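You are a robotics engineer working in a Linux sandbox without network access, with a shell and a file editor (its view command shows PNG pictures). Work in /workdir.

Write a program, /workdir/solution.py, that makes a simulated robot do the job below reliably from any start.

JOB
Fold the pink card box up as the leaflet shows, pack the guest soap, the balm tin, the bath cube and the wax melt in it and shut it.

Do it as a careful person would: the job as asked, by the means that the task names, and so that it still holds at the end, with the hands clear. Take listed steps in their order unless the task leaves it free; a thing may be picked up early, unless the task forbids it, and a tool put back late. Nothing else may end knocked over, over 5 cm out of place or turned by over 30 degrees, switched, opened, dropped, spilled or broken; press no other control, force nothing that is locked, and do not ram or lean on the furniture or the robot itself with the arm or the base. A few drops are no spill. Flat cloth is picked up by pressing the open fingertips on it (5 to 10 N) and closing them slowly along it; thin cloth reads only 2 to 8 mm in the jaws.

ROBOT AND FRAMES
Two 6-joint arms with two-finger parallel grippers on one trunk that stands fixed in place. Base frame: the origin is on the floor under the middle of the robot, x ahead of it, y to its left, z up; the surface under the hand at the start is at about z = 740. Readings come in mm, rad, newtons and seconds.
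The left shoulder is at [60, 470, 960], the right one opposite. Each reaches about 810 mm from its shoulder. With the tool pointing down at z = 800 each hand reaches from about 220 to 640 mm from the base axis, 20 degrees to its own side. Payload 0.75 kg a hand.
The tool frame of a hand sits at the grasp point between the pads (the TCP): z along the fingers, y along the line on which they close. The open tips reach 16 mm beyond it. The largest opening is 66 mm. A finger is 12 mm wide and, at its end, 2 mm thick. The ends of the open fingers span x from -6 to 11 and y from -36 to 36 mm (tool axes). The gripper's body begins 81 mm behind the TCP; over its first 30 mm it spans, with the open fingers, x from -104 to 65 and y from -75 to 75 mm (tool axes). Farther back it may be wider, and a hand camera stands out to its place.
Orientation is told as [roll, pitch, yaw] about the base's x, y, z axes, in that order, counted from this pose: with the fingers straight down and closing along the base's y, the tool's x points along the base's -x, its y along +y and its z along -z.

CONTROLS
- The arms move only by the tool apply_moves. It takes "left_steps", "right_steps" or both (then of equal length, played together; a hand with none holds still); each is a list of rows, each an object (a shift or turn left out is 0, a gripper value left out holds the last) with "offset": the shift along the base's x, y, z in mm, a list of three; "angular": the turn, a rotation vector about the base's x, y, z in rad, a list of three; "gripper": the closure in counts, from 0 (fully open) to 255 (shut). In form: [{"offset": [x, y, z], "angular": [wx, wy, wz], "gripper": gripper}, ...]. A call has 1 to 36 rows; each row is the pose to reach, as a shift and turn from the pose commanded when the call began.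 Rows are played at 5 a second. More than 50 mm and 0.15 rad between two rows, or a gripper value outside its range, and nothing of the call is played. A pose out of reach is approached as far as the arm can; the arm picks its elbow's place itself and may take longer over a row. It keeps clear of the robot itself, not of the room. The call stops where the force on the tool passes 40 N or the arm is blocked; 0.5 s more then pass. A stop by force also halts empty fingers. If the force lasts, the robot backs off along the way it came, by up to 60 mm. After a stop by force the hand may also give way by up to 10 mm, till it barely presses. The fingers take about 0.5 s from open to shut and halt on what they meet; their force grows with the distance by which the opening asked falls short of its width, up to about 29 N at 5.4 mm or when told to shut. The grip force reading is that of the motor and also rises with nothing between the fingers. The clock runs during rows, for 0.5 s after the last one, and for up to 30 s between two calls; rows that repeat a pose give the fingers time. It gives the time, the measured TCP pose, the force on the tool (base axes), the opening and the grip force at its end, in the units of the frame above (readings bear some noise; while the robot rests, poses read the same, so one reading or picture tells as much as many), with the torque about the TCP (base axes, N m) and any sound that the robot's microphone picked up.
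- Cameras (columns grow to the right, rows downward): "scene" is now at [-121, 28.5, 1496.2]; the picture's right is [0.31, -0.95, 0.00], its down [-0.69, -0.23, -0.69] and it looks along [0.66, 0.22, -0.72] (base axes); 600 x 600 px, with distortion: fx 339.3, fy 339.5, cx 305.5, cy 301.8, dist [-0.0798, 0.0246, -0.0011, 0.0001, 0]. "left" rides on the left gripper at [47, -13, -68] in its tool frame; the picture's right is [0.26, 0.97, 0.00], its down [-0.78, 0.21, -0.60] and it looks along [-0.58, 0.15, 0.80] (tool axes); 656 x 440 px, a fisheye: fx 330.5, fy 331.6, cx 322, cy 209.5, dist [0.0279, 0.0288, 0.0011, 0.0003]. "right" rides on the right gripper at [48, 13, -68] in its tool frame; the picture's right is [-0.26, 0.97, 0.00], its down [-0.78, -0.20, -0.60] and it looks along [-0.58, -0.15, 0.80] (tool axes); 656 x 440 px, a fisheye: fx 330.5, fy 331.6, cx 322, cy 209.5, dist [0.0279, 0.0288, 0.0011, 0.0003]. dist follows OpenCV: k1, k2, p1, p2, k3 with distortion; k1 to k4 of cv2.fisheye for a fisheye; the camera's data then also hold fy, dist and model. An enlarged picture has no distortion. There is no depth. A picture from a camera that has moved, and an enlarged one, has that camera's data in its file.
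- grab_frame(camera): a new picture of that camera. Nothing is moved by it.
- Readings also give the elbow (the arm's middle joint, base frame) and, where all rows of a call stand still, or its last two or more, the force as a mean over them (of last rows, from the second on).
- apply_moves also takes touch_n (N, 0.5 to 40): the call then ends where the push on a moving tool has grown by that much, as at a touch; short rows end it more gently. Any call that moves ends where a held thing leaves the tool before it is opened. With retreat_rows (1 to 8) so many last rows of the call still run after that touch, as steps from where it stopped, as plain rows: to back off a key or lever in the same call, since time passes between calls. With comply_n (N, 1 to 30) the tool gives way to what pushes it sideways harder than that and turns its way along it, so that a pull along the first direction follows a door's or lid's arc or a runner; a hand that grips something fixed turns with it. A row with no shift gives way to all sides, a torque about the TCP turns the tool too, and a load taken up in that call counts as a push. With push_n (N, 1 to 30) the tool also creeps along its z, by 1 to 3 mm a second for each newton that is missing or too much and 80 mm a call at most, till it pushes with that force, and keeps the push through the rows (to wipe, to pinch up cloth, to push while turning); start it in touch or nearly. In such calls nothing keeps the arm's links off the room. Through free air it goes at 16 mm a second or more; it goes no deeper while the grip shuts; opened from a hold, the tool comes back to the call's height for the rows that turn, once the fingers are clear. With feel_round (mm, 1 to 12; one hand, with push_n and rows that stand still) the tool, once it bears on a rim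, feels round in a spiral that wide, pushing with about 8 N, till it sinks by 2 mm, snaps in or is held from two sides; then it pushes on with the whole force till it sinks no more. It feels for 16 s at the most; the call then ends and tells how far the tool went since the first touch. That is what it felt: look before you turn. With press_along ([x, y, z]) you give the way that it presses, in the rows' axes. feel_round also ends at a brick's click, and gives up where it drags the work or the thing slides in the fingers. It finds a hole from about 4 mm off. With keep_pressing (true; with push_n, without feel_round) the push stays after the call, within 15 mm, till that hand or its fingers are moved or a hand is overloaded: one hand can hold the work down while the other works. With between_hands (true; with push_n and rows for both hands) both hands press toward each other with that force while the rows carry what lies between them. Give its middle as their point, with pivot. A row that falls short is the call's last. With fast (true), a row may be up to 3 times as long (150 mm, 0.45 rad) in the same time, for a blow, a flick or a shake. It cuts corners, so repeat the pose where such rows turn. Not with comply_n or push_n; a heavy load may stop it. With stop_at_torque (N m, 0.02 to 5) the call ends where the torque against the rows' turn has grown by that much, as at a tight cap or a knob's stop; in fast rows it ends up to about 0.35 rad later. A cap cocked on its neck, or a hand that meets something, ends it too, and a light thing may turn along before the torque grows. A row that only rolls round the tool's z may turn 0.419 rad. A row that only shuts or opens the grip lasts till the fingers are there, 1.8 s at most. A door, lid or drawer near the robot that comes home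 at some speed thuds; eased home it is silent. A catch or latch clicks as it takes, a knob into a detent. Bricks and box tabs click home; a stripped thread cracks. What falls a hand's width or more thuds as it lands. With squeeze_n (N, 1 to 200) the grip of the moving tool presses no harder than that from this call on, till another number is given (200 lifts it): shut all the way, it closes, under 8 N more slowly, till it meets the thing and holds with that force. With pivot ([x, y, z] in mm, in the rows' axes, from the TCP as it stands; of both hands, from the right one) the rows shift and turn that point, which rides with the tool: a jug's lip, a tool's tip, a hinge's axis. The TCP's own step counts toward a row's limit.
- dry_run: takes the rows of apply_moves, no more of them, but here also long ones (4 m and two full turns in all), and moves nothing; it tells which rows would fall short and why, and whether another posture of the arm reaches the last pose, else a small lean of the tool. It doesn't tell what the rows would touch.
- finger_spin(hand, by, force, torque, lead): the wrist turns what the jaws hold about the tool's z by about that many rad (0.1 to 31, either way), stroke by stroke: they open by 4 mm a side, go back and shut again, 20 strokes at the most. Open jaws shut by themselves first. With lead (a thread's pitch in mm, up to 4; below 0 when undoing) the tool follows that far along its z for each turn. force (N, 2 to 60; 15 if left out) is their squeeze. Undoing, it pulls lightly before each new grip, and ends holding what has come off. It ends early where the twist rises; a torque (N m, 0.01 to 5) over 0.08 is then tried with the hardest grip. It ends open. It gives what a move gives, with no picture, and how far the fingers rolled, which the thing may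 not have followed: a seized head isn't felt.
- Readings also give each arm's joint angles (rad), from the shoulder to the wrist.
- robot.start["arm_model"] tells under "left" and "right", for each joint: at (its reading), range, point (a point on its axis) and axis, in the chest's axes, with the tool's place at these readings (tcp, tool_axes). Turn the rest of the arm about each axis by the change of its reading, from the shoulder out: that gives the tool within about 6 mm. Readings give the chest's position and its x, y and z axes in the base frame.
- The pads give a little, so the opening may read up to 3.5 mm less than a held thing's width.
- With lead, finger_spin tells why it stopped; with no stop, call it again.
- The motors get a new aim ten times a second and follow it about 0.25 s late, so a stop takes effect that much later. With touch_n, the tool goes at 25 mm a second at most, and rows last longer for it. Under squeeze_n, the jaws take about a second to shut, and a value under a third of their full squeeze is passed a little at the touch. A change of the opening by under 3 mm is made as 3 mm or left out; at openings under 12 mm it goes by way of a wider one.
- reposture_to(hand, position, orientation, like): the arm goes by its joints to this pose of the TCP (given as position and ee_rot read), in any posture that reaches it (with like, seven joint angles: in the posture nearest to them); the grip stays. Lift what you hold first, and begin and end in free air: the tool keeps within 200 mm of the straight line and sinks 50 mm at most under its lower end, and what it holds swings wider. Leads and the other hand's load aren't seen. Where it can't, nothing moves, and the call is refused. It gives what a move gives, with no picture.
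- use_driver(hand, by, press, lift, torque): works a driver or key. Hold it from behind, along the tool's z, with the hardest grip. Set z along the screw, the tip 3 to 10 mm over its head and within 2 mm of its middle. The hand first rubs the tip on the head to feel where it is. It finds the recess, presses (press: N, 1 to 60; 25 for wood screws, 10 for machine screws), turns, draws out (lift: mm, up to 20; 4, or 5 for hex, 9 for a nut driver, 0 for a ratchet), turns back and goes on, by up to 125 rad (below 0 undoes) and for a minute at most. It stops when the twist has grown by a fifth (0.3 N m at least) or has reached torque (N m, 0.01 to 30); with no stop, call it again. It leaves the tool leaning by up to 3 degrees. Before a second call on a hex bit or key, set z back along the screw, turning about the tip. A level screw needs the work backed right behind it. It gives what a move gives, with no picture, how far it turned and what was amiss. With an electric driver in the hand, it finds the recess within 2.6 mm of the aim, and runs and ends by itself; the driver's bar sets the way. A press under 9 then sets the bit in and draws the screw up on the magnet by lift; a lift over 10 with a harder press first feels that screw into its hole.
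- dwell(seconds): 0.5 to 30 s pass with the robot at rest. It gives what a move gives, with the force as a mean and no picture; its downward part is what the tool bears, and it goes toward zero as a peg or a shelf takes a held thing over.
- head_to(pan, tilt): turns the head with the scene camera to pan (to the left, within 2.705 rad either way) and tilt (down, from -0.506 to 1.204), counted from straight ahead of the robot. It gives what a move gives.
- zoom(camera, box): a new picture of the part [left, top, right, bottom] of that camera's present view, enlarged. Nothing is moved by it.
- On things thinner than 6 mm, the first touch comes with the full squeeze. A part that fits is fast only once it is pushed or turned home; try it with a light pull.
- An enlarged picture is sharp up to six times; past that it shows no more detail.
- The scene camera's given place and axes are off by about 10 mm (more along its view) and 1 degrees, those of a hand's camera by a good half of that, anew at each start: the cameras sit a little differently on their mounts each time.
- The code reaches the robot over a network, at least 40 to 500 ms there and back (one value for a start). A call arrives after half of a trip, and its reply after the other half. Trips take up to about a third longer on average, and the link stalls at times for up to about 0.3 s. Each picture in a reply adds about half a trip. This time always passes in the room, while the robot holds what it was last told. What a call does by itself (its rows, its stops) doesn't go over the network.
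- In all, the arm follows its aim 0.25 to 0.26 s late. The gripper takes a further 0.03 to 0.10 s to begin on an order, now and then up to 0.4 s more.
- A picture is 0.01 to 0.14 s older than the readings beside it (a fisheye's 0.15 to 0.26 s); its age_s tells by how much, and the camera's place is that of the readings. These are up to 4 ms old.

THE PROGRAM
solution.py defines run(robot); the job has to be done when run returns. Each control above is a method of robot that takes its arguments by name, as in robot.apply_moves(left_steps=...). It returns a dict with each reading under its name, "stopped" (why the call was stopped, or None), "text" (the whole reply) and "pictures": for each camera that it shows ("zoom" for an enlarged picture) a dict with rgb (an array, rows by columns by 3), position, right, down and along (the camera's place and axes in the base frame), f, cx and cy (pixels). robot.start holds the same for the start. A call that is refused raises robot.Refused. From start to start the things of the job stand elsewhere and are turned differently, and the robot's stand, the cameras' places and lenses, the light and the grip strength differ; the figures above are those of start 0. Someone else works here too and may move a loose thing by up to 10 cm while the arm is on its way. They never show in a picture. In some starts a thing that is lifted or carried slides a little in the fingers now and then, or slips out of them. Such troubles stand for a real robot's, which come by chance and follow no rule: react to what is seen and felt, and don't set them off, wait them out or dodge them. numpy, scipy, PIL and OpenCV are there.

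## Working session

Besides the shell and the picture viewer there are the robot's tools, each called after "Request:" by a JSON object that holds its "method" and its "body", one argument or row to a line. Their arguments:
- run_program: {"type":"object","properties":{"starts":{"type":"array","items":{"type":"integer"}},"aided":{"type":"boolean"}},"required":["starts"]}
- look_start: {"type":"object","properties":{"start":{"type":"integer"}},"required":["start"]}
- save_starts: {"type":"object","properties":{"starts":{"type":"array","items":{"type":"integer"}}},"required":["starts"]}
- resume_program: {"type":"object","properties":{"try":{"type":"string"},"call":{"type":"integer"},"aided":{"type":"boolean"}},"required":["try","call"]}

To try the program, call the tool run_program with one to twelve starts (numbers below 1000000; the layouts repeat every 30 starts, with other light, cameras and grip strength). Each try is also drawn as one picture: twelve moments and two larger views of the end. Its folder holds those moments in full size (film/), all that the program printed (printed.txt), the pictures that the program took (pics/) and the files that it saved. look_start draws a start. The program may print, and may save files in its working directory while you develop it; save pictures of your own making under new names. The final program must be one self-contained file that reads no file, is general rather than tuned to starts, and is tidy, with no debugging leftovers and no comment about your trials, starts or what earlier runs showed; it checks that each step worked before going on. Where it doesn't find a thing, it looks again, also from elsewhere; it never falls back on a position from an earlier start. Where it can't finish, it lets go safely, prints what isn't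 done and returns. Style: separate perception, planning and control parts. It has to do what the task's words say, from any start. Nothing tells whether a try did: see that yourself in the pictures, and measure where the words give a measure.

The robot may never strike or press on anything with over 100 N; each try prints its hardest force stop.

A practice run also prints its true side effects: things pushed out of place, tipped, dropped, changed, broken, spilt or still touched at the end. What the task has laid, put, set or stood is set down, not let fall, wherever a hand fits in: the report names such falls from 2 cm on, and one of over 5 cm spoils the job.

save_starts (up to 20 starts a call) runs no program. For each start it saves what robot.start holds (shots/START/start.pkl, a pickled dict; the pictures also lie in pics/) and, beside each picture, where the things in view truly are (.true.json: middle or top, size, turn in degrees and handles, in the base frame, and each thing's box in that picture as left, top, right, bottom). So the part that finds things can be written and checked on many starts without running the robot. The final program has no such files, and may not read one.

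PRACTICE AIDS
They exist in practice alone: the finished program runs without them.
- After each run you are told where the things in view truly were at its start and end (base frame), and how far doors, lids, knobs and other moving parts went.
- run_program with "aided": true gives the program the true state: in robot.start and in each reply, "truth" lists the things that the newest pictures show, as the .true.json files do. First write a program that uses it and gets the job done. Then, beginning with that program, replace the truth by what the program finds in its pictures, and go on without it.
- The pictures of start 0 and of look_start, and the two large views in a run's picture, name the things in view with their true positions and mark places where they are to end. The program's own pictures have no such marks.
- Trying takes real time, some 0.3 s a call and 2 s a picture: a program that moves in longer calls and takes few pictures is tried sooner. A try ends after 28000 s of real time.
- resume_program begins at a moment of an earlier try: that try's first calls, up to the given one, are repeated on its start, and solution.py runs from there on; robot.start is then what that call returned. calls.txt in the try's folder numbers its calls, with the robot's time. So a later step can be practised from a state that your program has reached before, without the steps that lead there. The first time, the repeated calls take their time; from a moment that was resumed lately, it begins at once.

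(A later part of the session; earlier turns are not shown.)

```bash
cd /workdir; cat job.py
```

```text
from vision import *
from plan import *
from core import Motion
'## Control: moves on the carton'
class Hands:
    """Moves that most steps of the job are made of."""
    def __init__(s,robot):
        s.motion=Motion(robot); s.move=s.motion.move; s.arms=s.motion.arms; s.plan=Planner(s.arms); s.eyes=Eyes(robot,s.arms)
        s.carton=Carton((420,-60),0); s.holding={}; s.weight=0
    def look(s,expected=None):
        """Finds the carton anew; the creases that are named have just been moved to about these angles."""
        expected=expected or {}; spans={name:sorted((angle,s.carton.angles[name])) for name,angle in expected.items()}
        s.carton=s.eyes.track(s.carton.bent(expected),{name:(low-15,high+20) for name,(low,high) in spans.items()})
        return s.carton
    def inspect(s,hand,expected):
        """Looks at the crease that is named first, again with the hand out of the way if that hides it."""
        s.look(expected)
        if s.eyes.tracker.doubt[next(iter(expected))]>6: s.park(hand); s.look(expected)
    def travel(s,**goals):
        """Through free air, over the top of the carton, to these poses."""
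        for hand in goals: s.holding.pop(hand,None)
        lifts={hand:s.plan.route(hand,goal,s.carton,goals.get(OTHER[hand]) or s.arms[OTHER[hand]].goal()) for hand,goal in goals.items()}
        rising={hand:[shifted(s.arms[hand].goal(),lifts[hand][0]*UP)] for hand in goals if lifts[hand][0]}
        sinking={hand:[goal] for hand,goal in goals.items() if lifts[hand][1]}
        if rising: s.move(**rising,step=45)
        s.motion.go(**{hand:shifted(goal,lifts[hand][1]*UP) for hand,goal in goals.items()})
        if sinking: s.move(**sinking)
    def park(s,*hands):
        away=[hand for hand in hands if np.linalg.norm(s.arms[hand].goal()[0]-PARKED[hand][0])>40]
        if away: s.travel(**{hand:(*PARKED[hand],s.arms[hand].opening) for hand in away})
    def hold_floor(s,hand,places,force,avoid=(),headroom=70):
        """The fingertips keep the base down till the hand is moved again."""
        if s.holding.get(hand)==places: return
        before=s.carton; spots=before.at('base',[(*place,0) for place in places])
        pose=s.plan.press(hand,spots,[before.raised_parts(),*avoid],headroom)
        s.travel(**{hand:shifted(pose,25*UP)}); s.move(**{hand:[pose,pose]},force={hand:[0*UP,-force*UP]},step=12)
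        s.holding[hand]=places; s.weight=force
        if not s.look().is_near(before,10,5): raise Setback('the carton has moved')
    def work(s,hand,path,loads,step):
        """A stroke whose sideways push is taken up by the hand that holds the base."""
        holder=OTHER[hand]; reactions=[-s.weight*UP-load*[0.6,0.6,0] for load in loads]
        s.move(**{hand:path,holder:[s.arms[holder].goal()]},force={hand:loads,holder:reactions},step=step)
    def make_sure_of_grip(s,hand,thickness=5):
        """Jaws halt at their first touch, so they are shut again till only card is between them."""
        arm=s.arms[hand]; pose=arm.goal()
        for _ in range(3):
            if arm.width>thickness: s.move(**{hand:[opened(pose,arm.width+3),pose]},wait=1)
        log('    grip',hand,arm.width,'lag %.1f'%arm.lag())
        if not 1<arm.width<thickness+4: raise Setback('the jaws missed the card')
    def pinch(s,hand,ready,shut=None,thickness=5):
        """The jaws come to the ready pose along their fingers, and shut there or on the way to another pose."""
        closing=[between(ready,shut,t) for t in shares(5)] if shut else [opened(ready,0)]
        s.travel(**{hand:backed(ready,45)}); s.move(**{hand:[ready,ready,*closing]},step=15,wait=2)
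        s.make_sure_of_grip(hand,thickness)
    def let_go(s,hand):
        pose=opened(s.arms[hand].goal(),s.arms[hand].width+20); s.holding.pop(hand,None)
        s.move(**{hand:[pose,pose,backed(pose,45)]},step=20,squeeze_n=200)
    def carry(s,goal,step,force=None,**poses):
        """The carton goes along with the hands."""
        stops=[s.carton.toward(goal,t) for t in shares(4)]
        s.move(**{hand:[carried(pose,s.carton,stop) for stop in stops] for hand,pose in poses.items()},step=step,force=force,wait=1)
        s.carton=stops[-1]
    def seesaw(s):
        """The right hand presses the raised lid down, which lifts the rest; gives its poses on the way back."""
        carton=s.carton; spot=on_panel('lid',122); low=s.plan.press('right',[carton.bent({'lid':0,'back wall':0}).at('lid',spot)])
        high=touching(carton.at('lid',spot)+HALF_CARD*UP,low[1])
        s.travel(right=shifted(high,15*UP)); s.move(right=[high,low],step=8,wait=1)
        if s.look({'base':9,'lid':11,'back wall':-2}).angles['base']<4: raise Setback('the blank did not rise')
        return [between(low,shifted(high,10*UP),t) for t in shares(8)]
    def take_edge(s,hand,fork,lowering):
        """The jaws close on the lifted edge while the other hand lowers the blank."""
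        path=fork.approach(s.carton); s.carton=s.carton.tilted(0); shut=fork.pose(fork.bent(s.carton,fork.start))
        s.travel(**{hand:path[0]}); s.move(**{hand:path[1:]},step=12)
        s.move(**{hand:[between(path[-1],shut,t) for t in shares(len(lowering))],OTHER[hand]:lowering},wait=1)
        s.make_sure_of_grip(hand)
    def get_clear(s):
        """Both hands let go of the card, back off and leave the view free."""
        for hand in HANDS:
            for action in (s.park,) if hand in s.holding else (s.let_go,s.park):
                try: action(hand)
                except Setback: pass
'## The job, step by step'
class Unfinished(Exception):
    """A step could not be done."""
class Job(Hands):
    station,leeway=None,55
    def achieve(s,what,step,measure,wanted,least,tries=3):
        """Repeats a step till the measure is as wanted; the job cannot go on with less than the least."""
        for _ in range(tries):
            if measure()>=wanted: return
            try: step(); s.leeway=55
            except Setback as setback: log('  !! SETBACK',setback); s.start_afresh(); s.leeway=20
        if measure()<least: raise Unfinished(what)
    def start_afresh(s):
        s.get_clear()
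        try:
            if s.eyes.room: s.carton=s.eyes.track(s.carton.tilted(0),{name:(-60,100) for name in PANELS if name not in s.eyes.fixed})
        except Setback: raise Unfinished('finding the carton again') from None
    def bend(s,names,step,wanted,least,tries=3):
        s.achieve('folding the '+' and '.join(names),partial(s.at_station,step),lambda:sum(s.carton.angles_of(names)),wanted,least,tries)
    def off_station(s):
        goal=s.station[0]
        return np.linalg.norm(s.carton.place-goal.place)+3*abs(wrap(s.carton.yaw-goal.yaw))
    def bring_to(s,goal,mover):
        s.station=goal,mover
        s.achieve('moving the carton into reach',partial(mover,goal),lambda:-s.off_station(),-15,-35,tries=6)
    def at_station(s,step):
        """A carton that has been pushed away is brought back first, with less leeway after a setback."""
        if s.off_station()>s.leeway: s.bring_to(*s.station)
        step()
    def survey(s):
        """Finds the blank and the room, and learns the errors of the arms and cameras from the blank's outline."""
        s.park(*HANDS); s.carton,rough_room=s.eyes.first_look(); s.plan.obstacles=rough_room.obstacles; sightings=[]
        for hand in HANDS:
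            seen=[]
            for pose in s.plan.tour(hand,s.carton):
                if len(seen)<6: s.travel(**{hand:pose}); seen+=s.eyes.sight(hand,s.carton)
            s.park(hand); sightings+=seen
        s.carton=s.eyes.settle(sightings,s.carton); s.plan.obstacles=s.eyes.room.obstacles
    def slide_blank(s,goal):
        """Two fingertips drag the blank, as far apart as it still lies flat."""
        blank=s.carton; goal=blank.toward(goal,48/max(40,abs(wrap(goal.yaw-blank.yaw)))); poses={}
        ahead=[(60,160),(0,110),(70,110),(50,45)] if sum(blank.angles_of(FRONT))<15 else [(0,45),(0,20),(40,20)]
        behind=[(0,-305),(60,-270),(70,-200)] if blank.angles['lid']<6 else [(30,-118),(0,-118)]
        for hand,places in zip(HANDS,(ahead,behind)):
            spots=[spot for spot in blank.at('base',[(*place,0) for place in places]) if spot[0]>s.eyes.room.edge+15]
            poses[hand]=s.plan.press(hand,spots,[blank.raised_parts()],then=lambda pose:[carried(pose,blank,goal)])
        s.travel(**{hand:shifted(pose,25*UP) for hand,pose in poses.items()})
        s.move(**{hand:[pose,pose] for hand,pose in poses.items()},force=dict.fromkeys(HANDS,[0*UP,-4*UP]),step=12)
        s.carry(goal,10,{hand:2.5*unit(carried(pose,blank,goal)[0]-pose[0])-4*UP for hand,pose in poses.items()},**poses)
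        s.move(**{hand:[shifted(s.arms[hand].goal(),40*UP)] for hand in HANDS}); s.look()
    def raise_lid(s):
        """A lid that stands off the table is the handle by which the rest of the blank is lifted."""
        if 'right' in s.holding: s.park('right')
        s.hold_floor('left',[(-10,-112),(-10,-100),(-10,-92)],20)
        rest=s.carton.angles['lid']; (beside,touch,*lift),loads=s.plan.scoop(s.carton); inward=s.carton.axes[:,1]
        s.travel(right=shifted(beside,20*UP)); s.move(right=[beside],force={'right':loads[0]},step=8)
        s.move(right=[touch],force={'right':loads[1]},step=4); s.move(right=lift,force={'right':loads[2:]},step=45,wait=2)
        s.move(right=lift[-2:3:-1],force={'right':loads[2]},step=25); s.move(right=[shifted(lift[4],-30*inward)])
        s.look({'lid':min(rest+13,24),'back wall':s.carton.angles['back wall']})
    def lift_front(s):
        if s.carton.angles['lid']<11: s.raise_lid()
        s.park('left')
        return s.seesaw()
    def turn_side(s,hand,fork):
        s.move(**{hand:fork.arc(s.carton,fork.start,108)},step=15,wait=1); s.move(**{hand:fork.arc(s.carton,108,56)},step=20)
        s.look({fork.name:56,'lid':20,'base':0}); s.carton=s.carton.tilted(0)
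    def raise_sides(s):
        """The left hand folds the far side and lifts the blank by it, so that the right hand gets under the near one."""
        raised=s.carton.bent({'far side':56}).tilted(22)
        if s.carton.angles['far side']<35:
            lowering=s.lift_front(); far=s.plan.fork('left',s.carton,'far side',[60],(45,52,58),108,[raised])
            s.take_edge('left',far,lowering); s.park('right'); s.turn_side('left',far)
        else:
            far=s.plan.fork('left',s.carton,'far side',[60],[56],56,[raised]); s.pinch('left',far.pose(s.carton,40))
        level=s.carton.bent({'far side':56})
        s.move(left=[far.pose(level.tilted(22*t)) for t in shares(3)],step=20,wait=1)
        s.carton=level.tilted(s.look({'base':22,'lid':20}).angles['base']); near=s.plan.fork('right',s.carton,'near side',(25,45),(45,52,58),108)
        s.take_edge('right',near,[far.pose(level.tilted(22-22*t)) for t in shares(8)])
        s.let_go('left'); s.park('left'); s.turn_side('right',near); s.let_go('right'); s.look({'near side':53})
    def hold_for_sides(s):
        s.hold_floor('right',[(0,-55),(0,-45)],21,[s.carton.at('base',box_points((-150,150),(0,100),(100,200)))])
    def press_side(s,name):
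        s.hold_for_sides(); path,loads=s.plan.side(s.carton,name)
        s.travel(left=path[0]); s.work('left',path[1:],loads,12); s.motion.insist('left',path[-1],loads[-1],28)
        back=path[-2:len(path)//3:-1]; s.work('left',back+[shifted(back[-1],45*UP)],[0*UP],20)
        s.inspect('left',{name:90,**{ear:-38 for ear in PANELS if PANELS[ear][0]==name}})
    def swing_ear(s,hand,name,last):
        path,loads=s.plan.ear(hand,s.carton,name,last); s.pinch(hand,opened(path[0],30))
        s.move(**{hand:path[1:-5]},force={hand:loads[1:-5]},step=15,stop_at_torque=0.9); s.move(**{hand:path[-5:]},step=15)
        s.let_go(hand); s.inspect(hand,{name:0.52*last})
    def fold_front_ear(s,name):
        s.hold_for_sides(); s.swing_ear('left',name,150)
    def hold_for_front(s):
        s.hold_floor('right',[(0,-45)],25,[s.carton.at('base',box_points((-100,100),(-10,100),(110,300)))])
    def crease_front(s):
        """Breaks the creases of the front, the wall top's most of all, so that the tabs will sink into their slots."""
        lowering=s.lift_front(); states=through(FRONT_CREASING,12)
        fork=s.plan.fork('left',s.carton,'inner wall',[0],[52],100,[s.carton.tilted(0).bent_to(FRONT,key) for key in FRONT_CREASING[3:-1]])
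        s.take_edge('left',fork,lowering); s.carton=s.carton.bent_to(FRONT,states[0]).bent({'lid':18,'back wall':0})
        s.hold_for_front(); loads=[s.carton.axes@[0,-back,-down] for *_,back,down in states]
        s.move(left=[fork.pose(s.carton.bent_to(FRONT,state)) for state in states],force={'left':loads},step=15,wait=1)
        s.let_go('left'); s.look(dict(zip(FRONT,(24,46,6))))
    def clicks(s): return s.motion.heard.count('click')
    def roll_front(s):
        """Rolls the inner wall over the ears and closes the jaws on the double wall; gives the pose of that grip."""
        s.hold_for_front(); (ready,*path),loads=s.plan.roll(s.carton); arm=s.arms['left']; holder=[s.arms['right'].goal()]
        s.travel(left=ready)
        for stage,weight in enumerate([18]*7+[14,10]):
            part=slice(2*stage,2*stage+2)
            s.motion.persist(left=path[part],right=holder,force={'left':loads[part],'right':-weight*UP},step=12)
            if stage==4:
                s.look(dict(zip(FRONT,(90,62,max(s.carton.angles['inner wall'],33)))))
                if sum(s.carton.angles_of(FRONT))<162: raise Setback('the finger slipped off the inner wall')
        for _ in range(4):
            s.motion.persist(left=[opened(path[-1],arm.width+3),opened(path[-1],0)],force={'left':loads[-1]},wait=2)
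            if arm.width<10.5: break
        log('    width',arm.width); spy(s)
        if not 6.5<arm.width<15: raise Setback('the inner wall did not roll in')
        return shifted(path[-1],1.5*s.carton.axes[:,1],0)
    def take_front(s,goal):
        """The left hand takes the double wall, in a way that lets it carry the box to the goal."""
        pose=s.plan.wall_grip(s.carton,goal); s.pinch('left',opened(pose,40),thickness=11)
        return pose
    def press_wall_home(s,pose):
        """Till the tabs click: a light grip lets the inner wall slide down, and a firm one that rocks draws it down."""
        move=s.motion.persist; leaning_out,leaning_in=rocking(s.carton,pose)
        for _ in range(4):
            if s.clicks(): break
            move(left=[pose],force={'left':-8*UP},wait=1,squeeze_n=9); move(left=[shifted(pose,-3*UP)],force={'left':-20*UP},wait=3)
            log('    width',s.arms['left'].width,s.motion.heard); spy(s)
            if s.clicks(): break
            move(left=[opened(pose,14),opened(leaning_out,14),opened(leaning_out,14),leaning_out],wait=3,squeeze_n=200)
            move(left=[between(leaning_out,leaning_in,0.5),leaning_in],force={'left':-10*UP},wait=2); spy(s)
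        s.move(left=[opened(pose,40),opened(pose,40),shifted(pose,60*UP,40)],squeeze_n=200)
    def lock_front(s):
        rolled=sum(s.carton.angles_of(FRONT))>235
        if rolled: s.park('right')
        s.press_wall_home(s.take_front(s.carton) if rolled else s.roll_front())
        s.carton=s.carton.bent_to(CORNERS,[90]*4)
        if sum(s.look(LOCKED).angles_of(FRONT))>235: s.carton=s.carton.bent(LOCKED)
    def close_front(s):
        s.motion.heard=''; s.achieve('locking the front wall',partial(s.at_station,s.lock_front),s.clicks,1,1,tries=6)
        s.carton=s.carton.bent(LOCKED).bent_to(CORNERS,[90]*4); s.eyes.fixed|={*FRONT,*CORNERS}
    def move_box(s,goal):
        """The left hand takes the box by its front wall and sets it at the goal."""
        s.park('right'); s.take_front(goal)
        s.carry(goal,20,left=s.arms['left'].goal()); s.let_go('left'); s.look()
    def fold_back_ear(s,name):
        """The other hand keeps the back wall down."""
        hand,aside=('left',1) if 'near' in name else ('right',-1); s.park(*HANDS)
        swept=[hand_points(pose) for pose in s.plan.ear(hand,s.carton,name,162)[0]]
        s.hold_floor(OTHER[hand],[(aside*across,-122) for across in (20,35,50)],22,swept,headroom=0); s.swing_ear(hand,name,162)
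    def hold_for_back(s):
        s.hold_floor('left',[(0,-45),(0,-35)],20,[s.carton.bent_to(BACK,(75,17)).surface(['lid'])])
    def raise_back(s,with_flap):
        s.hold_for_back(); (ready,shut,*path),loads=s.plan.pull(s.carton,with_flap)
        s.travel(right=shifted(ready,-45*s.carton.frame('flap')[0][:,1])); s.move(right=[ready],step=15)
        s.move(right=[between(ready,shut,t) for t in shares(6)],wait=1); s.make_sure_of_grip('right')
        s.move(right=path,force={'right':loads},step=25); s.let_go('right')
        s.look(dict(zip(BACK,(27,25,50 if with_flap else s.carton.angles['flap']))))
    def fold_wing(s,name,whole):
        if s.carton.angles[name]<35 and sum(s.carton.angles_of(BACK[:2]))<35: s.raise_back(False)
        s.hold_for_back(); (ready,shut,*path),loads=s.plan.wing(s.carton,name,whole); s.pinch('right',ready,shut)
        s.move(right=path,force={'right':loads},step=15); s.let_go('right')
        s.inspect('right',{name:88,'back wall':3,'lid':6} if whole else {name:56,'lid':s.carton.angles['lid']})
    def packed(s):
        """The treats that lie on the floor of the box."""
        return [name for name,(foot,_) in s.eyes.treats.items() if (np.abs(s.carton.local('base',foot)[:2])<(80,62)).all()]
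    def transfer(s,name):
        arm=s.arms['left']; treats=s.eyes.treats; pick,put=s.plan.transfer(s.carton,name,treats)
        s.travel(left=shifted(pick,45*UP)); foot=treats[name][0]
        if not s.eyes.spot_treats([name],foot,40) or np.linalg.norm(treats[name][0]-foot)>8: raise Setback(f'the {name} has moved')
        pick=shifted(pick,treats[name][0]-foot)
        s.move(left=[shifted(pick,30*UP),pick],step=14); s.move(left=[opened(pick,0)],wait=4,squeeze_n=16); log('    held',name,arm.width)
        if arm.width<14: raise Setback(f'the jaws missed the {name}')
        put=opened(put,arm.width+11)
        s.move(left=[shifted(pick,75*UP,0)],step=35); s.motion.go(left=shifted(put,75*UP,0))
        s.move(left=[shifted(put,12*UP,0)],step=25); s.move(left=[shifted(put,-UP,0)],step=5); log('    put',arm.width,arm.lag())
        s.move(left=[put,put,put,shifted(put,70*UP)],squeeze_n=200)
        treats[name]=s.carton.at('base',[*SLOTS[name],HALF_CARD]),s.carton.yaw
    def find_treats(s):
        """With the scene camera, and with the left hand's for those that are hidden from it."""
        s.park(*HANDS); s.eyes.find_treats(s.look())
        for share in (0,1,0.5):
            missing=[name for name in TREATS if name not in s.eyes.treats]; place=s.carton.centre+share*(s.eyes.room.tray-s.carton.centre)
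            if missing: s.travel(left=s.plan.overlook(place,s.carton)); s.eyes.spot_treats(missing,place,150)
    def pack(s):
        """Treats that have come to lie in another one's slot are set right first."""
        s.find_treats(); inside=s.packed(); outside=[name for name in s.eyes.treats if name not in inside]
        for name in inside:
            place=s.carton.local('base',s.eyes.treats[name][0])[:2]
            if any(np.linalg.norm(place-SLOTS[other])<50 for other in outside): s.transfer(name)
        for name in outside: s.transfer(name)
        s.find_treats()
    def shut(s):
        """The right hand swings the lid over and then backs the box, while the left hand tucks the flap in."""
        carton=s.carton; ahead=carton.axes[:,1]; holding,way=s.plan.tuck(carton); (first,*path),loads=s.plan.swing(carton)
        s.travel(left=shifted(holding,25*UP),right=backed(first,115)); s.move(left=[holding],right=[backed(first,50)],step=15)
        s.move(left=[holding],right=[first],force={'left':-18*UP},step=20)
        s.move(left=[holding],right=path,force={'left':[-18*UP-(load@ahead)*ahead for load in loads],'right':loads},step=15)
        carton=s.look({'back wall':89,'lid':63}); (touch,*tuck),(weight,*loads)=tuck_stroke(carton,*way); out=shifted(holding,50*ahead+8*UP)
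        s.move(left=[out,shifted(out,15*ahead+75*UP),shifted(touch,25*UP)],right=path[-1:],force={'right':ahead-5*UP},step=25)
        s.move(left=[touch],force={'left':weight},step=9)
        behind=pushing(carton.bent({'back wall':88}),'back wall',on_panel('back wall',38),path[-1][1])
        s.move(right=[shifted(path[-1],10*UP-10*ahead),shifted(behind,45*UP-25*ahead),shifted(behind,-15*ahead),behind],step=20)
        for pose,load in zip(tuck,loads):
            s.move(left=[pose],right=[behind],force={'left':load,'right':max(4,-load@ahead)*ahead},step=6,wait=1); spy(s)
        s.move(right=[shifted(behind,20*UP-30*ahead)],step=15); s.move(left=[shifted(tuck[-1],60*UP)],step=15)
        s.carton=carton.bent_to(BACK,(88,92,88)); s.park(*HANDS); s.look({'back wall':88,'lid':92})
    def steps(s):
        yield lambda:s.achieve('finding the blank',s.survey,lambda:bool(s.eyes.room),True,True)
        yield lambda:s.bring_to(front_station(s.eyes.room),s.slide_blank)
        yield lambda:s.bend(['lid'],s.raise_lid,20,16,tries=7)
        yield lambda:s.bend(['near side'],s.raise_sides,40,30,tries=4)
        for end in ('near','far'): yield lambda:s.bend([end+' side'],partial(s.press_side,end+' side'),82,78)
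        for end in ('near','far'): yield lambda:s.bend([end+' front ear'],partial(s.fold_front_ear,end+' front ear'),66,55)
        yield lambda:s.bend(FRONT,s.crease_front,45,35,tries=4)
        yield s.close_front
        yield lambda:s.bring_to(back_station(s.eyes.room),s.move_box)
        for end in ('near','far'): yield lambda:s.bend([end+' back ear'],partial(s.fold_back_ear,end+' back ear'),77,70)
        yield lambda:s.park('right')
        yield lambda:s.bend(BACK[:2],partial(s.raise_back,False),40,35)
        yield lambda:s.bend(['far wing'],partial(s.fold_wing,'far wing',False),42,35)
        for end in ('near','far'): yield lambda:s.bend([end+' wing'],partial(s.fold_wing,end+' wing',True),79,75)
        yield lambda:s.bend(BACK,partial(s.raise_back,True),72,62)
        yield lambda:s.achieve('packing the treats',partial(s.at_station,s.pack),lambda:len(s.packed()),4,4,tries=7)
        yield lambda:s.bend(BACK[:2],s.shut,173,170)
def run(robot):
    job=Job(robot)
    try:
        for step in job.steps(): step()
    except (Unfinished,Setback,robot.Refused) as trouble:
        job.get_clear(); print(f'Not done: {trouble}, and all that comes after it.')
def spy(s): pass
```

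```bash
cd /workdir; cat l.sh; cat dev.py; cat xp.py; cat sel.sh; cat lk.py; cat tmp/r1.py; ls runs 2>/dev/null | tail -3; ls -d */ | tail -20
```

```text
# l.sh RUNGLOB [from step] [to step]
for d in $(ls -d /workdir/runs/$1*); do echo "#### $(basename $d)"
awk -v a=${2:-0} -v b=${3:-99} '/^== /{s=$2} s>=a && s<=b' $d/log.txt | grep -v "^  plan.*margin [1-3][0-9]$" | sed 's/^ *//; s/ call / c/; s/\.\([0-9]\)[0-9]\{3,\}/.\1/g; s/  */ /g; s/\[ /[/g; s/ \]/]/g' | tr '\n' '@' | sed 's/@\([^=]\)/ ; \1/g' | tr '@' '\n'; done
# dev only: call counting, checkpoints, truth
import pickle,os,glob,time,traceback
import job,vision
from job import *
NAMES={'right side':'near side','left side':'far side','right front ear':'near front ear','left front ear':'far front ear','right back ear':'near back ear','left back ear':'far back ear','right lid wing':'near wing','left lid wing':'far wing','lid flap':'flap'}
SHORT={'base':'tilt','front wall':'F','wall top':'T','inner wall':'I','back wall':'B','lid':'L','flap':'P',**{k:''.join(w[0] for w in k.split()) for k in PANELS if k[:3] in('far','nea')}}
PIVOT={'near wing':(-92.1,-209.3),'far wing':(92.1,-209.3)}
class Counted:
    def __init__(s,robot,n=0): s.robot=robot; s.n=n; s.start=robot.start; s.Refused=robot.Refused; s.truth=None; s.time=0; s.high={}; s.forces={}
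    def __getattr__(s,k):
        f=getattr(s.robot,k)
        def g(**kw):
            s.n+=1; r=f(**kw); s.time=r.get('time_s',s.time)
            if k in('zoom','grab_frame'): s.truth=r.get('truth')
            if k=='apply_moves' and 'left_contact_force' in r:
                s.forces={h:np.array(r[h+'_contact_force']) for h in HANDS}
                for h,f_ in s.forces.items():
                    size=np.linalg.norm(f_)
                    if size>31 and abs(size-s.high.get(h,0))>2: log(f'  F{s.n}{h[0]}={size:.0f}'); s.high[h]=size
                    if size<25: s.high[h]=0
            for l in r['text'].split('\n'):
                if k=='apply_moves' and not l.startswith(('left_','right_','time_s','chest','head pan','stops so far')) and 'joints allow' not in l and l: log('  text:',l[:200])
            return r
        return g
def from_truth(truth,old):
    """-> carton, names seen"""
    ang=dict(old.angles); P=[];Q=[]
    T={NAMES.get(t['name'][14:],t['name'][14:]):t for t in truth if t['name'].startswith('pink card box')}
    for k,t in T.items():
        if 'now' in t: ang[k]=t['now']
    c=Carton((0,0),0,{**ang,'base':0})
    for k,t in T.items():
        if k=='': P.append(c.centre); Q.append(t['centre'])
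        elif 'pivot' in t and (PANELS[k][0]=='base' or PANELS[k][0] in T): P.append(c.at(PANELS[k][0],[*PIVOT.get(k,PANELS[k][1]),0])); Q.append(t['pivot'])
    if len(P)<4: return old.bent(ang),set(T)
    P=np.array(P,float)-c.centre;Q=np.array(Q,float); U,_,V=np.linalg.svd((Q-Q.mean(0)).T@(P-P.mean(0))); R=U@np.diag([1,1,np.linalg.det(U@V)])@V
    t=Q.mean(0)-R@P.mean(0); yaw=np.degrees(np.arctan2(R[1,0],R[0,0])); tilt=np.degrees(np.arcsin(R[2,1])); tilt=tilt if tilt>3.5 else 0
    c=Carton((0,0),yaw,{**ang,'base':tilt}); c=c.moved(t[:2]-c.centre[:2],yaw); c.lift=t[2]-c.centre[2]
    return c,set(T)
def show(c,old=None):
    return f"({c.place[0]:.0f},{c.place[1]:.0f},{c.yaw:.1f}) "+' '.join(f"{SHORT[k]}={v:.0f}" for k,v in c.angles.items() if abs(v-(old.angles[k] if old else 0))>2.4)
def differ(a,b,seen=()):
    d=a.place-b.place; dy=wrap(a.yaw-b.yaw)
    return (f"d({d[0]:.1f},{d[1]:.1f},{dy:.1f}) " if np.abs(d).max()>1.5 or abs(dy)>.7 else '')+' '.join(f"{SHORT[k]}{v-b.angles[k]:+.0f}" for k,v in a.angles.items() if (k in seen or k=='base') and abs(v-b.angles[k])>(3.5 if k in('lid','base') else 6))
class Sure:
    doubt=dict.fromkeys(PANELS,0); share=1
class DevEyes(Eyes):
    use_truth=False; gauge=None; last=None; true=None
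    def close_view(s,*a):
        s.view=Eyes.close_view(s,*a); return s.view
    def settle(s,*a):
        c=Eyes.settle(s,*a); r=s.room
        log('  room edge',r.edge,'leaflet',r.leaflet,'tray',r.tray,r.tray_yaw,'right %.0f'%r.tray_right,show(c))
        if s.robot.truth: s.gauge=(from_truth(s.robot.truth,c)[0],c); s.true=c; log('  gauge',differ(*s.gauge))
        return c
    def truly(s,expected):
        a,b=s.gauge; t,seen=from_truth(s.robot.truth,s.true.bent({k:expected.angles[k] for k in expected.angles if s.last is None or expected.angles[k]!=s.last.angles[k]}))
        s.true=t if len(seen)<3 else t.moved(b.place+spin(b.yaw-a.yaw)[:2,:2]@(t.place-a.place),t.yaw+b.yaw-a.yaw); return s.true,seen
    def track(s,expected,loose):
        if not hasattr(s,'fixed'): s.fixed={'base'}
        if type(s.robot.robot).__name__=='Fake': s.tracker=Sure(); return expected.bent({k:expected.angles[k]-4 for k in BACK[:2] if k in loose and 24<expected.angles[k]<28})
        t0=time.time()
        c=Eyes.track(s,expected,loose); note=('q%.2f'%s.tracker.share if s.tracker.share<.9 else '')+''.join(f' {SHORT[k]}~' for k in loose if s.tracker.doubt[k]>6 and len(loose)<9 and k not in FRONT)
        view=s.view; t=seen=None
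        if s.robot.truth and s.gauge: t,seen=s.truly(expected)
        with open('looks.pkl','ab') as f: pickle.dump(dict(n=s.robot.n,picture={k:v for k,v in view.picture.items() if k!='rgb'},camera=view.camera,expected=expected,loose=dict(loose),fixed=set(s.fixed),true=t,seen=seen,got=c,hands={h:(*a.true_pose(a.q),a.width) for h,a in s.arms.items()}),f)
        log('   ',s.robot.n,show(c,s.last),('ERR '+differ(c,t,seen) if t and differ(c,t,seen) else ''),note); s.last=c
        return c
def spy(s):
    if s.eyes.gauge: s.robot_.zoom(camera='scene',box=[150,150,450,450]); log('      spy',' '.join(f"{t['name'][14:]}={t['now']:.0f}" for t in s.robot_.truth if t['name'][14:] in(('back wall','lid','lid flap') if s.carton.angles['front wall']>80 else FRONT)))
job.Eyes=DevEyes
def link(j,robot): j.robot_=j.motion.robot=j.eyes.robot=robot
def run(robot,first=0,last=99,src=None,truth=False,spying=False):
    robot=Counted(robot); DevEyes.use_truth=truth
    if spying: job.spy=spy
    if isinstance(src,dict): n=int(os.getcwd().split('start')[-1]); run_,first=src[n]; src=f'{run_}_start{n}'
    if src:
        j=pickle.load(open(glob.glob(f'/workdir/runs/{src}*/ck_{first}.pkl')[0],'rb')); robot.n=j.n
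        if isinstance(j.holding,set): j.holding={h:[(0,-55),(0,-45)] for h in j.holding}; j.station=(front_station(j.eyes.room),j.slide_blank)
    else: j=Job(robot)
    for i,step in enumerate([*j.steps(),None] if 0 else each(j)):
        if i<first: continue
        j.n=robot.n; link(j,None); j.eyes.view=j.eyes.tracker=None; pickle.dump(j,open(f'ck_{i}.pkl','wb')); link(j,robot)
        log('==',i,'call',robot.n,'t',robot.time)
        if i==last or step is None: break
        try: step()
        except Unfinished as e: log('!! UNFINISHED',e); j.get_clear(); break
        except Exception: log(traceback.format_exc()); raise
def each(j):
    yield from j.steps()
    yield None
# experiment helpers
import sys; sys.path.insert(0,'/workdir')
from dev import *
def load(robot,src,step):
    robot=Counted(robot); j=pickle.load(open(glob.glob(f'/workdir/runs/{src}*/ck_{step}.pkl')[0],'rb')); robot.n=j.n; link(j,robot); return j
def peek(s,tag='',box=(200,170,400,370)):
    r=s.robot_.zoom(camera='scene',box=list(box)); t,seen=s.eyes.truly(s.carton); old=getattr(s,'peeked',None); s.peeked=t
    out=f'{tag} {show(t,old)}'
    for h,a in s.arms.items():
        d=(a.true_pose(a.q)[0]-a.goal()[0])@t.axes; f=s.robot_.forces.get(h,np.zeros(3))@t.axes
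        out+=f' |{h[0]} lag {np.round(d).astype(int)} f {np.round(f).astype(int)}'
    log(out); return t
def tab(s,tag=''):
    r=s.robot_.zoom(camera='scene',box=[240,200,400,360]); T={t['name'][14:]:t.get('now') for t in r['truth'] if t['name'].startswith('pink card box')}
    F,W,I=(T.get(k) if T.get(k) is not None else np.nan for k in FRONT)
    y=81.5+51*cos(F)+7*cos(F+W)+51.7*cos(F+W+I); z=51*sin(F)+7*sin(F+W)+51.7*sin(F+W+I)
    a=s.arms['left']; d=(a.true_pose(a.q)[0]-a.goal()[0])@s.carton.axes; f=s.robot_.forces.get('left',np.zeros(3))@s.carton.axes
    p,R=a.true_pose(a.q); tip=s.carton.local('base',p+TIP*R[:,2]); tilt=np.degrees(np.arcsin(-R[:,2]@s.carton.axes[:,1]))
    log(f"  {tag}: F{F:.0f} T{W:.0f} I{I:.0f} y{y:.1f} z{z:.1f} w{a.width} tip({tip[1]:.1f},{tip[2]:.1f}) tilt{tilt:.0f} f{np.round(f).astype(int)} s{T.get('right side')},{T.get('left side')} c{s.clicks()}")
def which(table):
    n=int(os.getcwd().split('start')[-1].split('_')[0].split('/')[0]); return table[n]
def save(j,step):
    robot=j.robot_; j.n=robot.n; link(j,None); j.eyes.view=j.eyes.tracker=None; pickle.dump(j,open(f'ck_{step}.pkl','wb')); link(j,robot); log('==',step,'call',robot.n)
# sel.sh first last src truth spying
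echo "import sys; sys.path.insert(0,'/workdir'); import dev
def run(robot): dev.run(robot,first=${1:-0},last=${2:-99},src=${3:-None},truth=${4:-False},spying=${5:-False})" > /workdir/solution.py
# dataset of looks
import sys,pickle,glob,os; sys.path.insert(0,'/workdir')
from dev import *
from PIL import Image
def looks(run):
    out=[]
    for d in sorted(glob.glob(f'/workdir/runs/{run}*')):
        if not os.path.exists(d+'/looks.pkl'): continue
        f=open(d+'/looks.pkl','rb'); files=sorted(glob.glob(d+'/pics/*zoom.png'),key=lambda p:int(os.path.basename(p).split('_')[0])); calls=[int(l.split()[0]) for l in open(d+'/calls.txt') if ' zoom' in l]; pics=dict(zip(calls[::-1],files[::-1]))
        while True:
            try: L=pickle.load(f)
            except EOFError: break
            L['dir']=os.path.basename(d); L['file']=pics.get(L['n']); out.append(L)
    return out
def view_of(L):
    P={**L['picture'],'rgb':np.array(Image.open(L['file']).convert('RGB'))}; k=1100/P['f']
    if k<.9:
        n=int(600*k); k=n/600; P.update(rgb=cv2.resize(P['rgb'],(n,n),interpolation=cv2.INTER_AREA),f=P['f']*k,cx=(P['cx']+.5)*k-.5,cy=(P['cy']+.5)*k-.5)
        if 'fy' in P: P['fy']*=k
    return View(P,L['camera'])
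def draw(im,view,c,col):
    k=im.shape[0]/view.rgb.shape[0]
    for name,(*_,o) in PANELS.items():
        cv2.polylines(im,[np.int32(((view.project(c.at(name,np.pad(o,((0,0),(0,1)))))+.5)*k-.5)*16)],True,col,1,cv2.LINE_AA,4)
def sheet(items,cols,S,path='/workdir/tmp/a.png'):
    W=np.zeros((((len(items)+cols-1)//cols)*S,cols*S,3),np.uint8)
    for i,(L,cs) in enumerate(items):
        v=view_of(L); im=cv2.resize(v.picture['rgb'],(S,S),interpolation=cv2.INTER_AREA)
        for c,col in cs: draw(im,v,c,col)
        cv2.putText(im,f"{L['dir'][:3]}/{L['dir'][9:]} {L['n']}",(3,14),0,.5,(255,255,0),1); W[i//cols*S:(i//cols+1)*S,i%cols*S:(i%cols+1)*S]=im
    Image.fromarray(W).save(path)
if __name__=='__main__':
    Ls=looks(sys.argv[1]); ns=[int(a) for a in sys.argv[4:]]
    sheet([(L,[]) for L in Ls if not ns or L['n'] in ns],int(sys.argv[2]),int(sys.argv[3]))
import sys; sys.path.insert(0,'/workdir')
from plan import *
c=Carton((0,0),0).bent_to(FRONT,eval(sys.argv[1]))
path,loads=roll_stroke(c,0,1)
for p in path:
    tips=[c.local('base',p[0]+p[1]@[2,f*p[2]/2,TIP])[1:] for f in (-1,1)]
    print(np.round(tips[0]),np.round(tips[1]),round(p[2]),round(np.degrees(np.arcsin(-p[1][1,2]))), 'body low',round(hand_points(p)[-len(BODY):,2].min()-TABLE))
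092_start40
092_start41
092_start43
__pycache__/
old/
pics/
runs/
shots/
start0/
tmp/
```

```bash
cd /workdir; python3 lk.py 092_start40 3 400 151 154 162 167 178 187; cp tmp/a.png tmp/b.png; python3 lk.py 092_start41 3 400 134 137 145; ls runs/092_start40; ls runs/092_start40/film; sed -n 150,166p runs/092_start40/calls.txt | cut -c1-200
```

```text
calls.txt
ck_0.pkl
ck_1.pkl
ck_2.pkl
ck_3.pkl
ck_4.pkl
ck_5.pkl
ck_6.pkl
ck_7.pkl
ck_8.pkl
ck_9.pkl
film
film.png
log.txt
looks.pkl
pics
printed.txt
solution.py
00_0s.png
01_22s.png
02_58s.png
03_85s.png
04_115s.png
05_153s.png
06_196s.png
07_248s.png
08_315s.png
09_394s.png
10_489s.png
11_601s.png
150 376.0 s apply_moves
151 376.2 s zoom
152 381.9 s apply_moves
153 384.0 s apply_moves
154 384.2 s zoom
155 388.3 s apply_moves
156 389.4 s apply_moves
157 391.5 s apply_moves
158 393.0 s apply_moves
159 394.2 s apply_moves
160 395.4 s apply_moves
161 397.8 s apply_moves
162 398.0 s zoom
163 400.4 s apply_moves
164 403.7 s apply_moves
165 404.9 s apply_moves
166 408.4 s apply_moves
```

View /workdir/tmp/b.png

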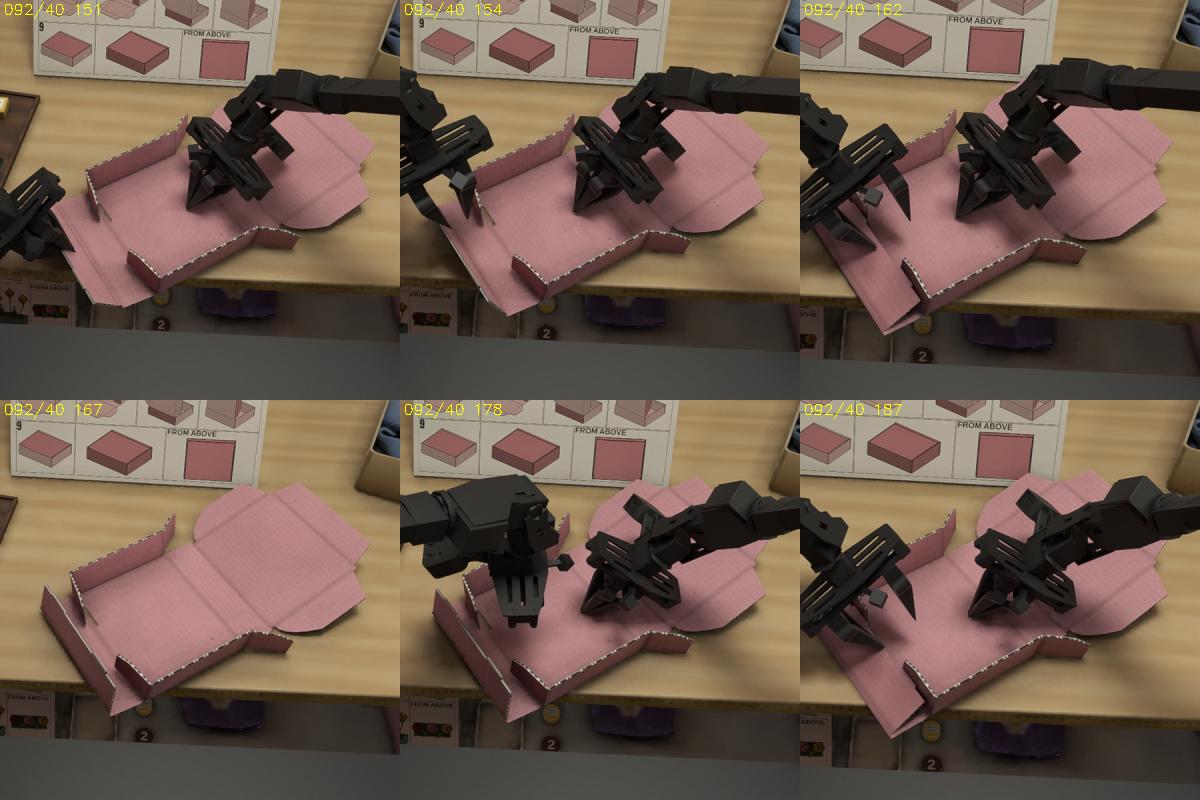

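```bash
cd /workdir; cat ex1.py; ls runs | tail -30 | tr '\n' ' '; ls old
```

```text
from xp import *
def run(robot):
    s=load(robot,which({36:'089_start36',35:'083_start35',34:'083_start34',39:'076_start39'}),9); s.motion.heard=''
    roll(s)
def roll(s):
    move=s.motion.persist; arm=s.arms['left']
    s.hold_for_front(); path,loads=s.plan.roll(s.carton); holder=[s.arms['right'].goal()]
    s.travel(left=path[0])
    for i in range(2,len(path)-2,2):
        move(left=path[i:i+2],right=holder,force={'left':loads[i-1:i+1],'right':-18*UP if i<16 else -14*UP},step=12); p=path[i+1]; tab(s,f'k{i//2+1} want {s.carton.local("base",p[0]+TIP*p[1][:,2])[1:]} {p[2]:.0f}')
    move(left=path[-2:],right=holder,force={'left':loads[-2:],'right':-10*UP},step=6,wait=2); tab(s,'last')
    pose=shifted(path[-1],1.5*s.carton.axes[:,1],0); out,inn=rocking(s.carton,pose)
    move(left=[opened(path[-1],arm.width+3),opened(path[-1],0)],force={'left':loads[-1]},wait=2); tab(s,'closed')
    if arm.width>20: return
    move(left=[pose],force={'left':-8*UP},wait=1,squeeze_n=9); move(left=[shifted(pose,-3*UP)],force={'left':-20*UP},wait=3); tab(s,'light')
    for k in range(2):
        if s.clicks(): break
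        move(left=[opened(pose,12),opened(out,12),opened(out,12)],squeeze_n=200); tab(s,'open')
        move(left=[out],wait=3); tab(s,'shut')
        move(left=[between(out,inn,0.5),inn],force={'left':-10*UP},wait=2); tab(s,'rocked')
074_start102 074_start110 074_start61 074_start75 075_start132 075_start91 076_start121 076_start39 077_start39 078_start39 079_start39 080_start39 081_start39 082_start39 083_start34 083_start35 083_start36 083_start37 084_start36 085_start36 086_start36 087_start36 088_start36 089_start36 090_start36 091_start36 092_start37 092_start40 092_start41 092_start43 carton.py
core.py
core_060.py
dev.py
job.py
job_060.py
plan.py
plan_060.py
v1
```

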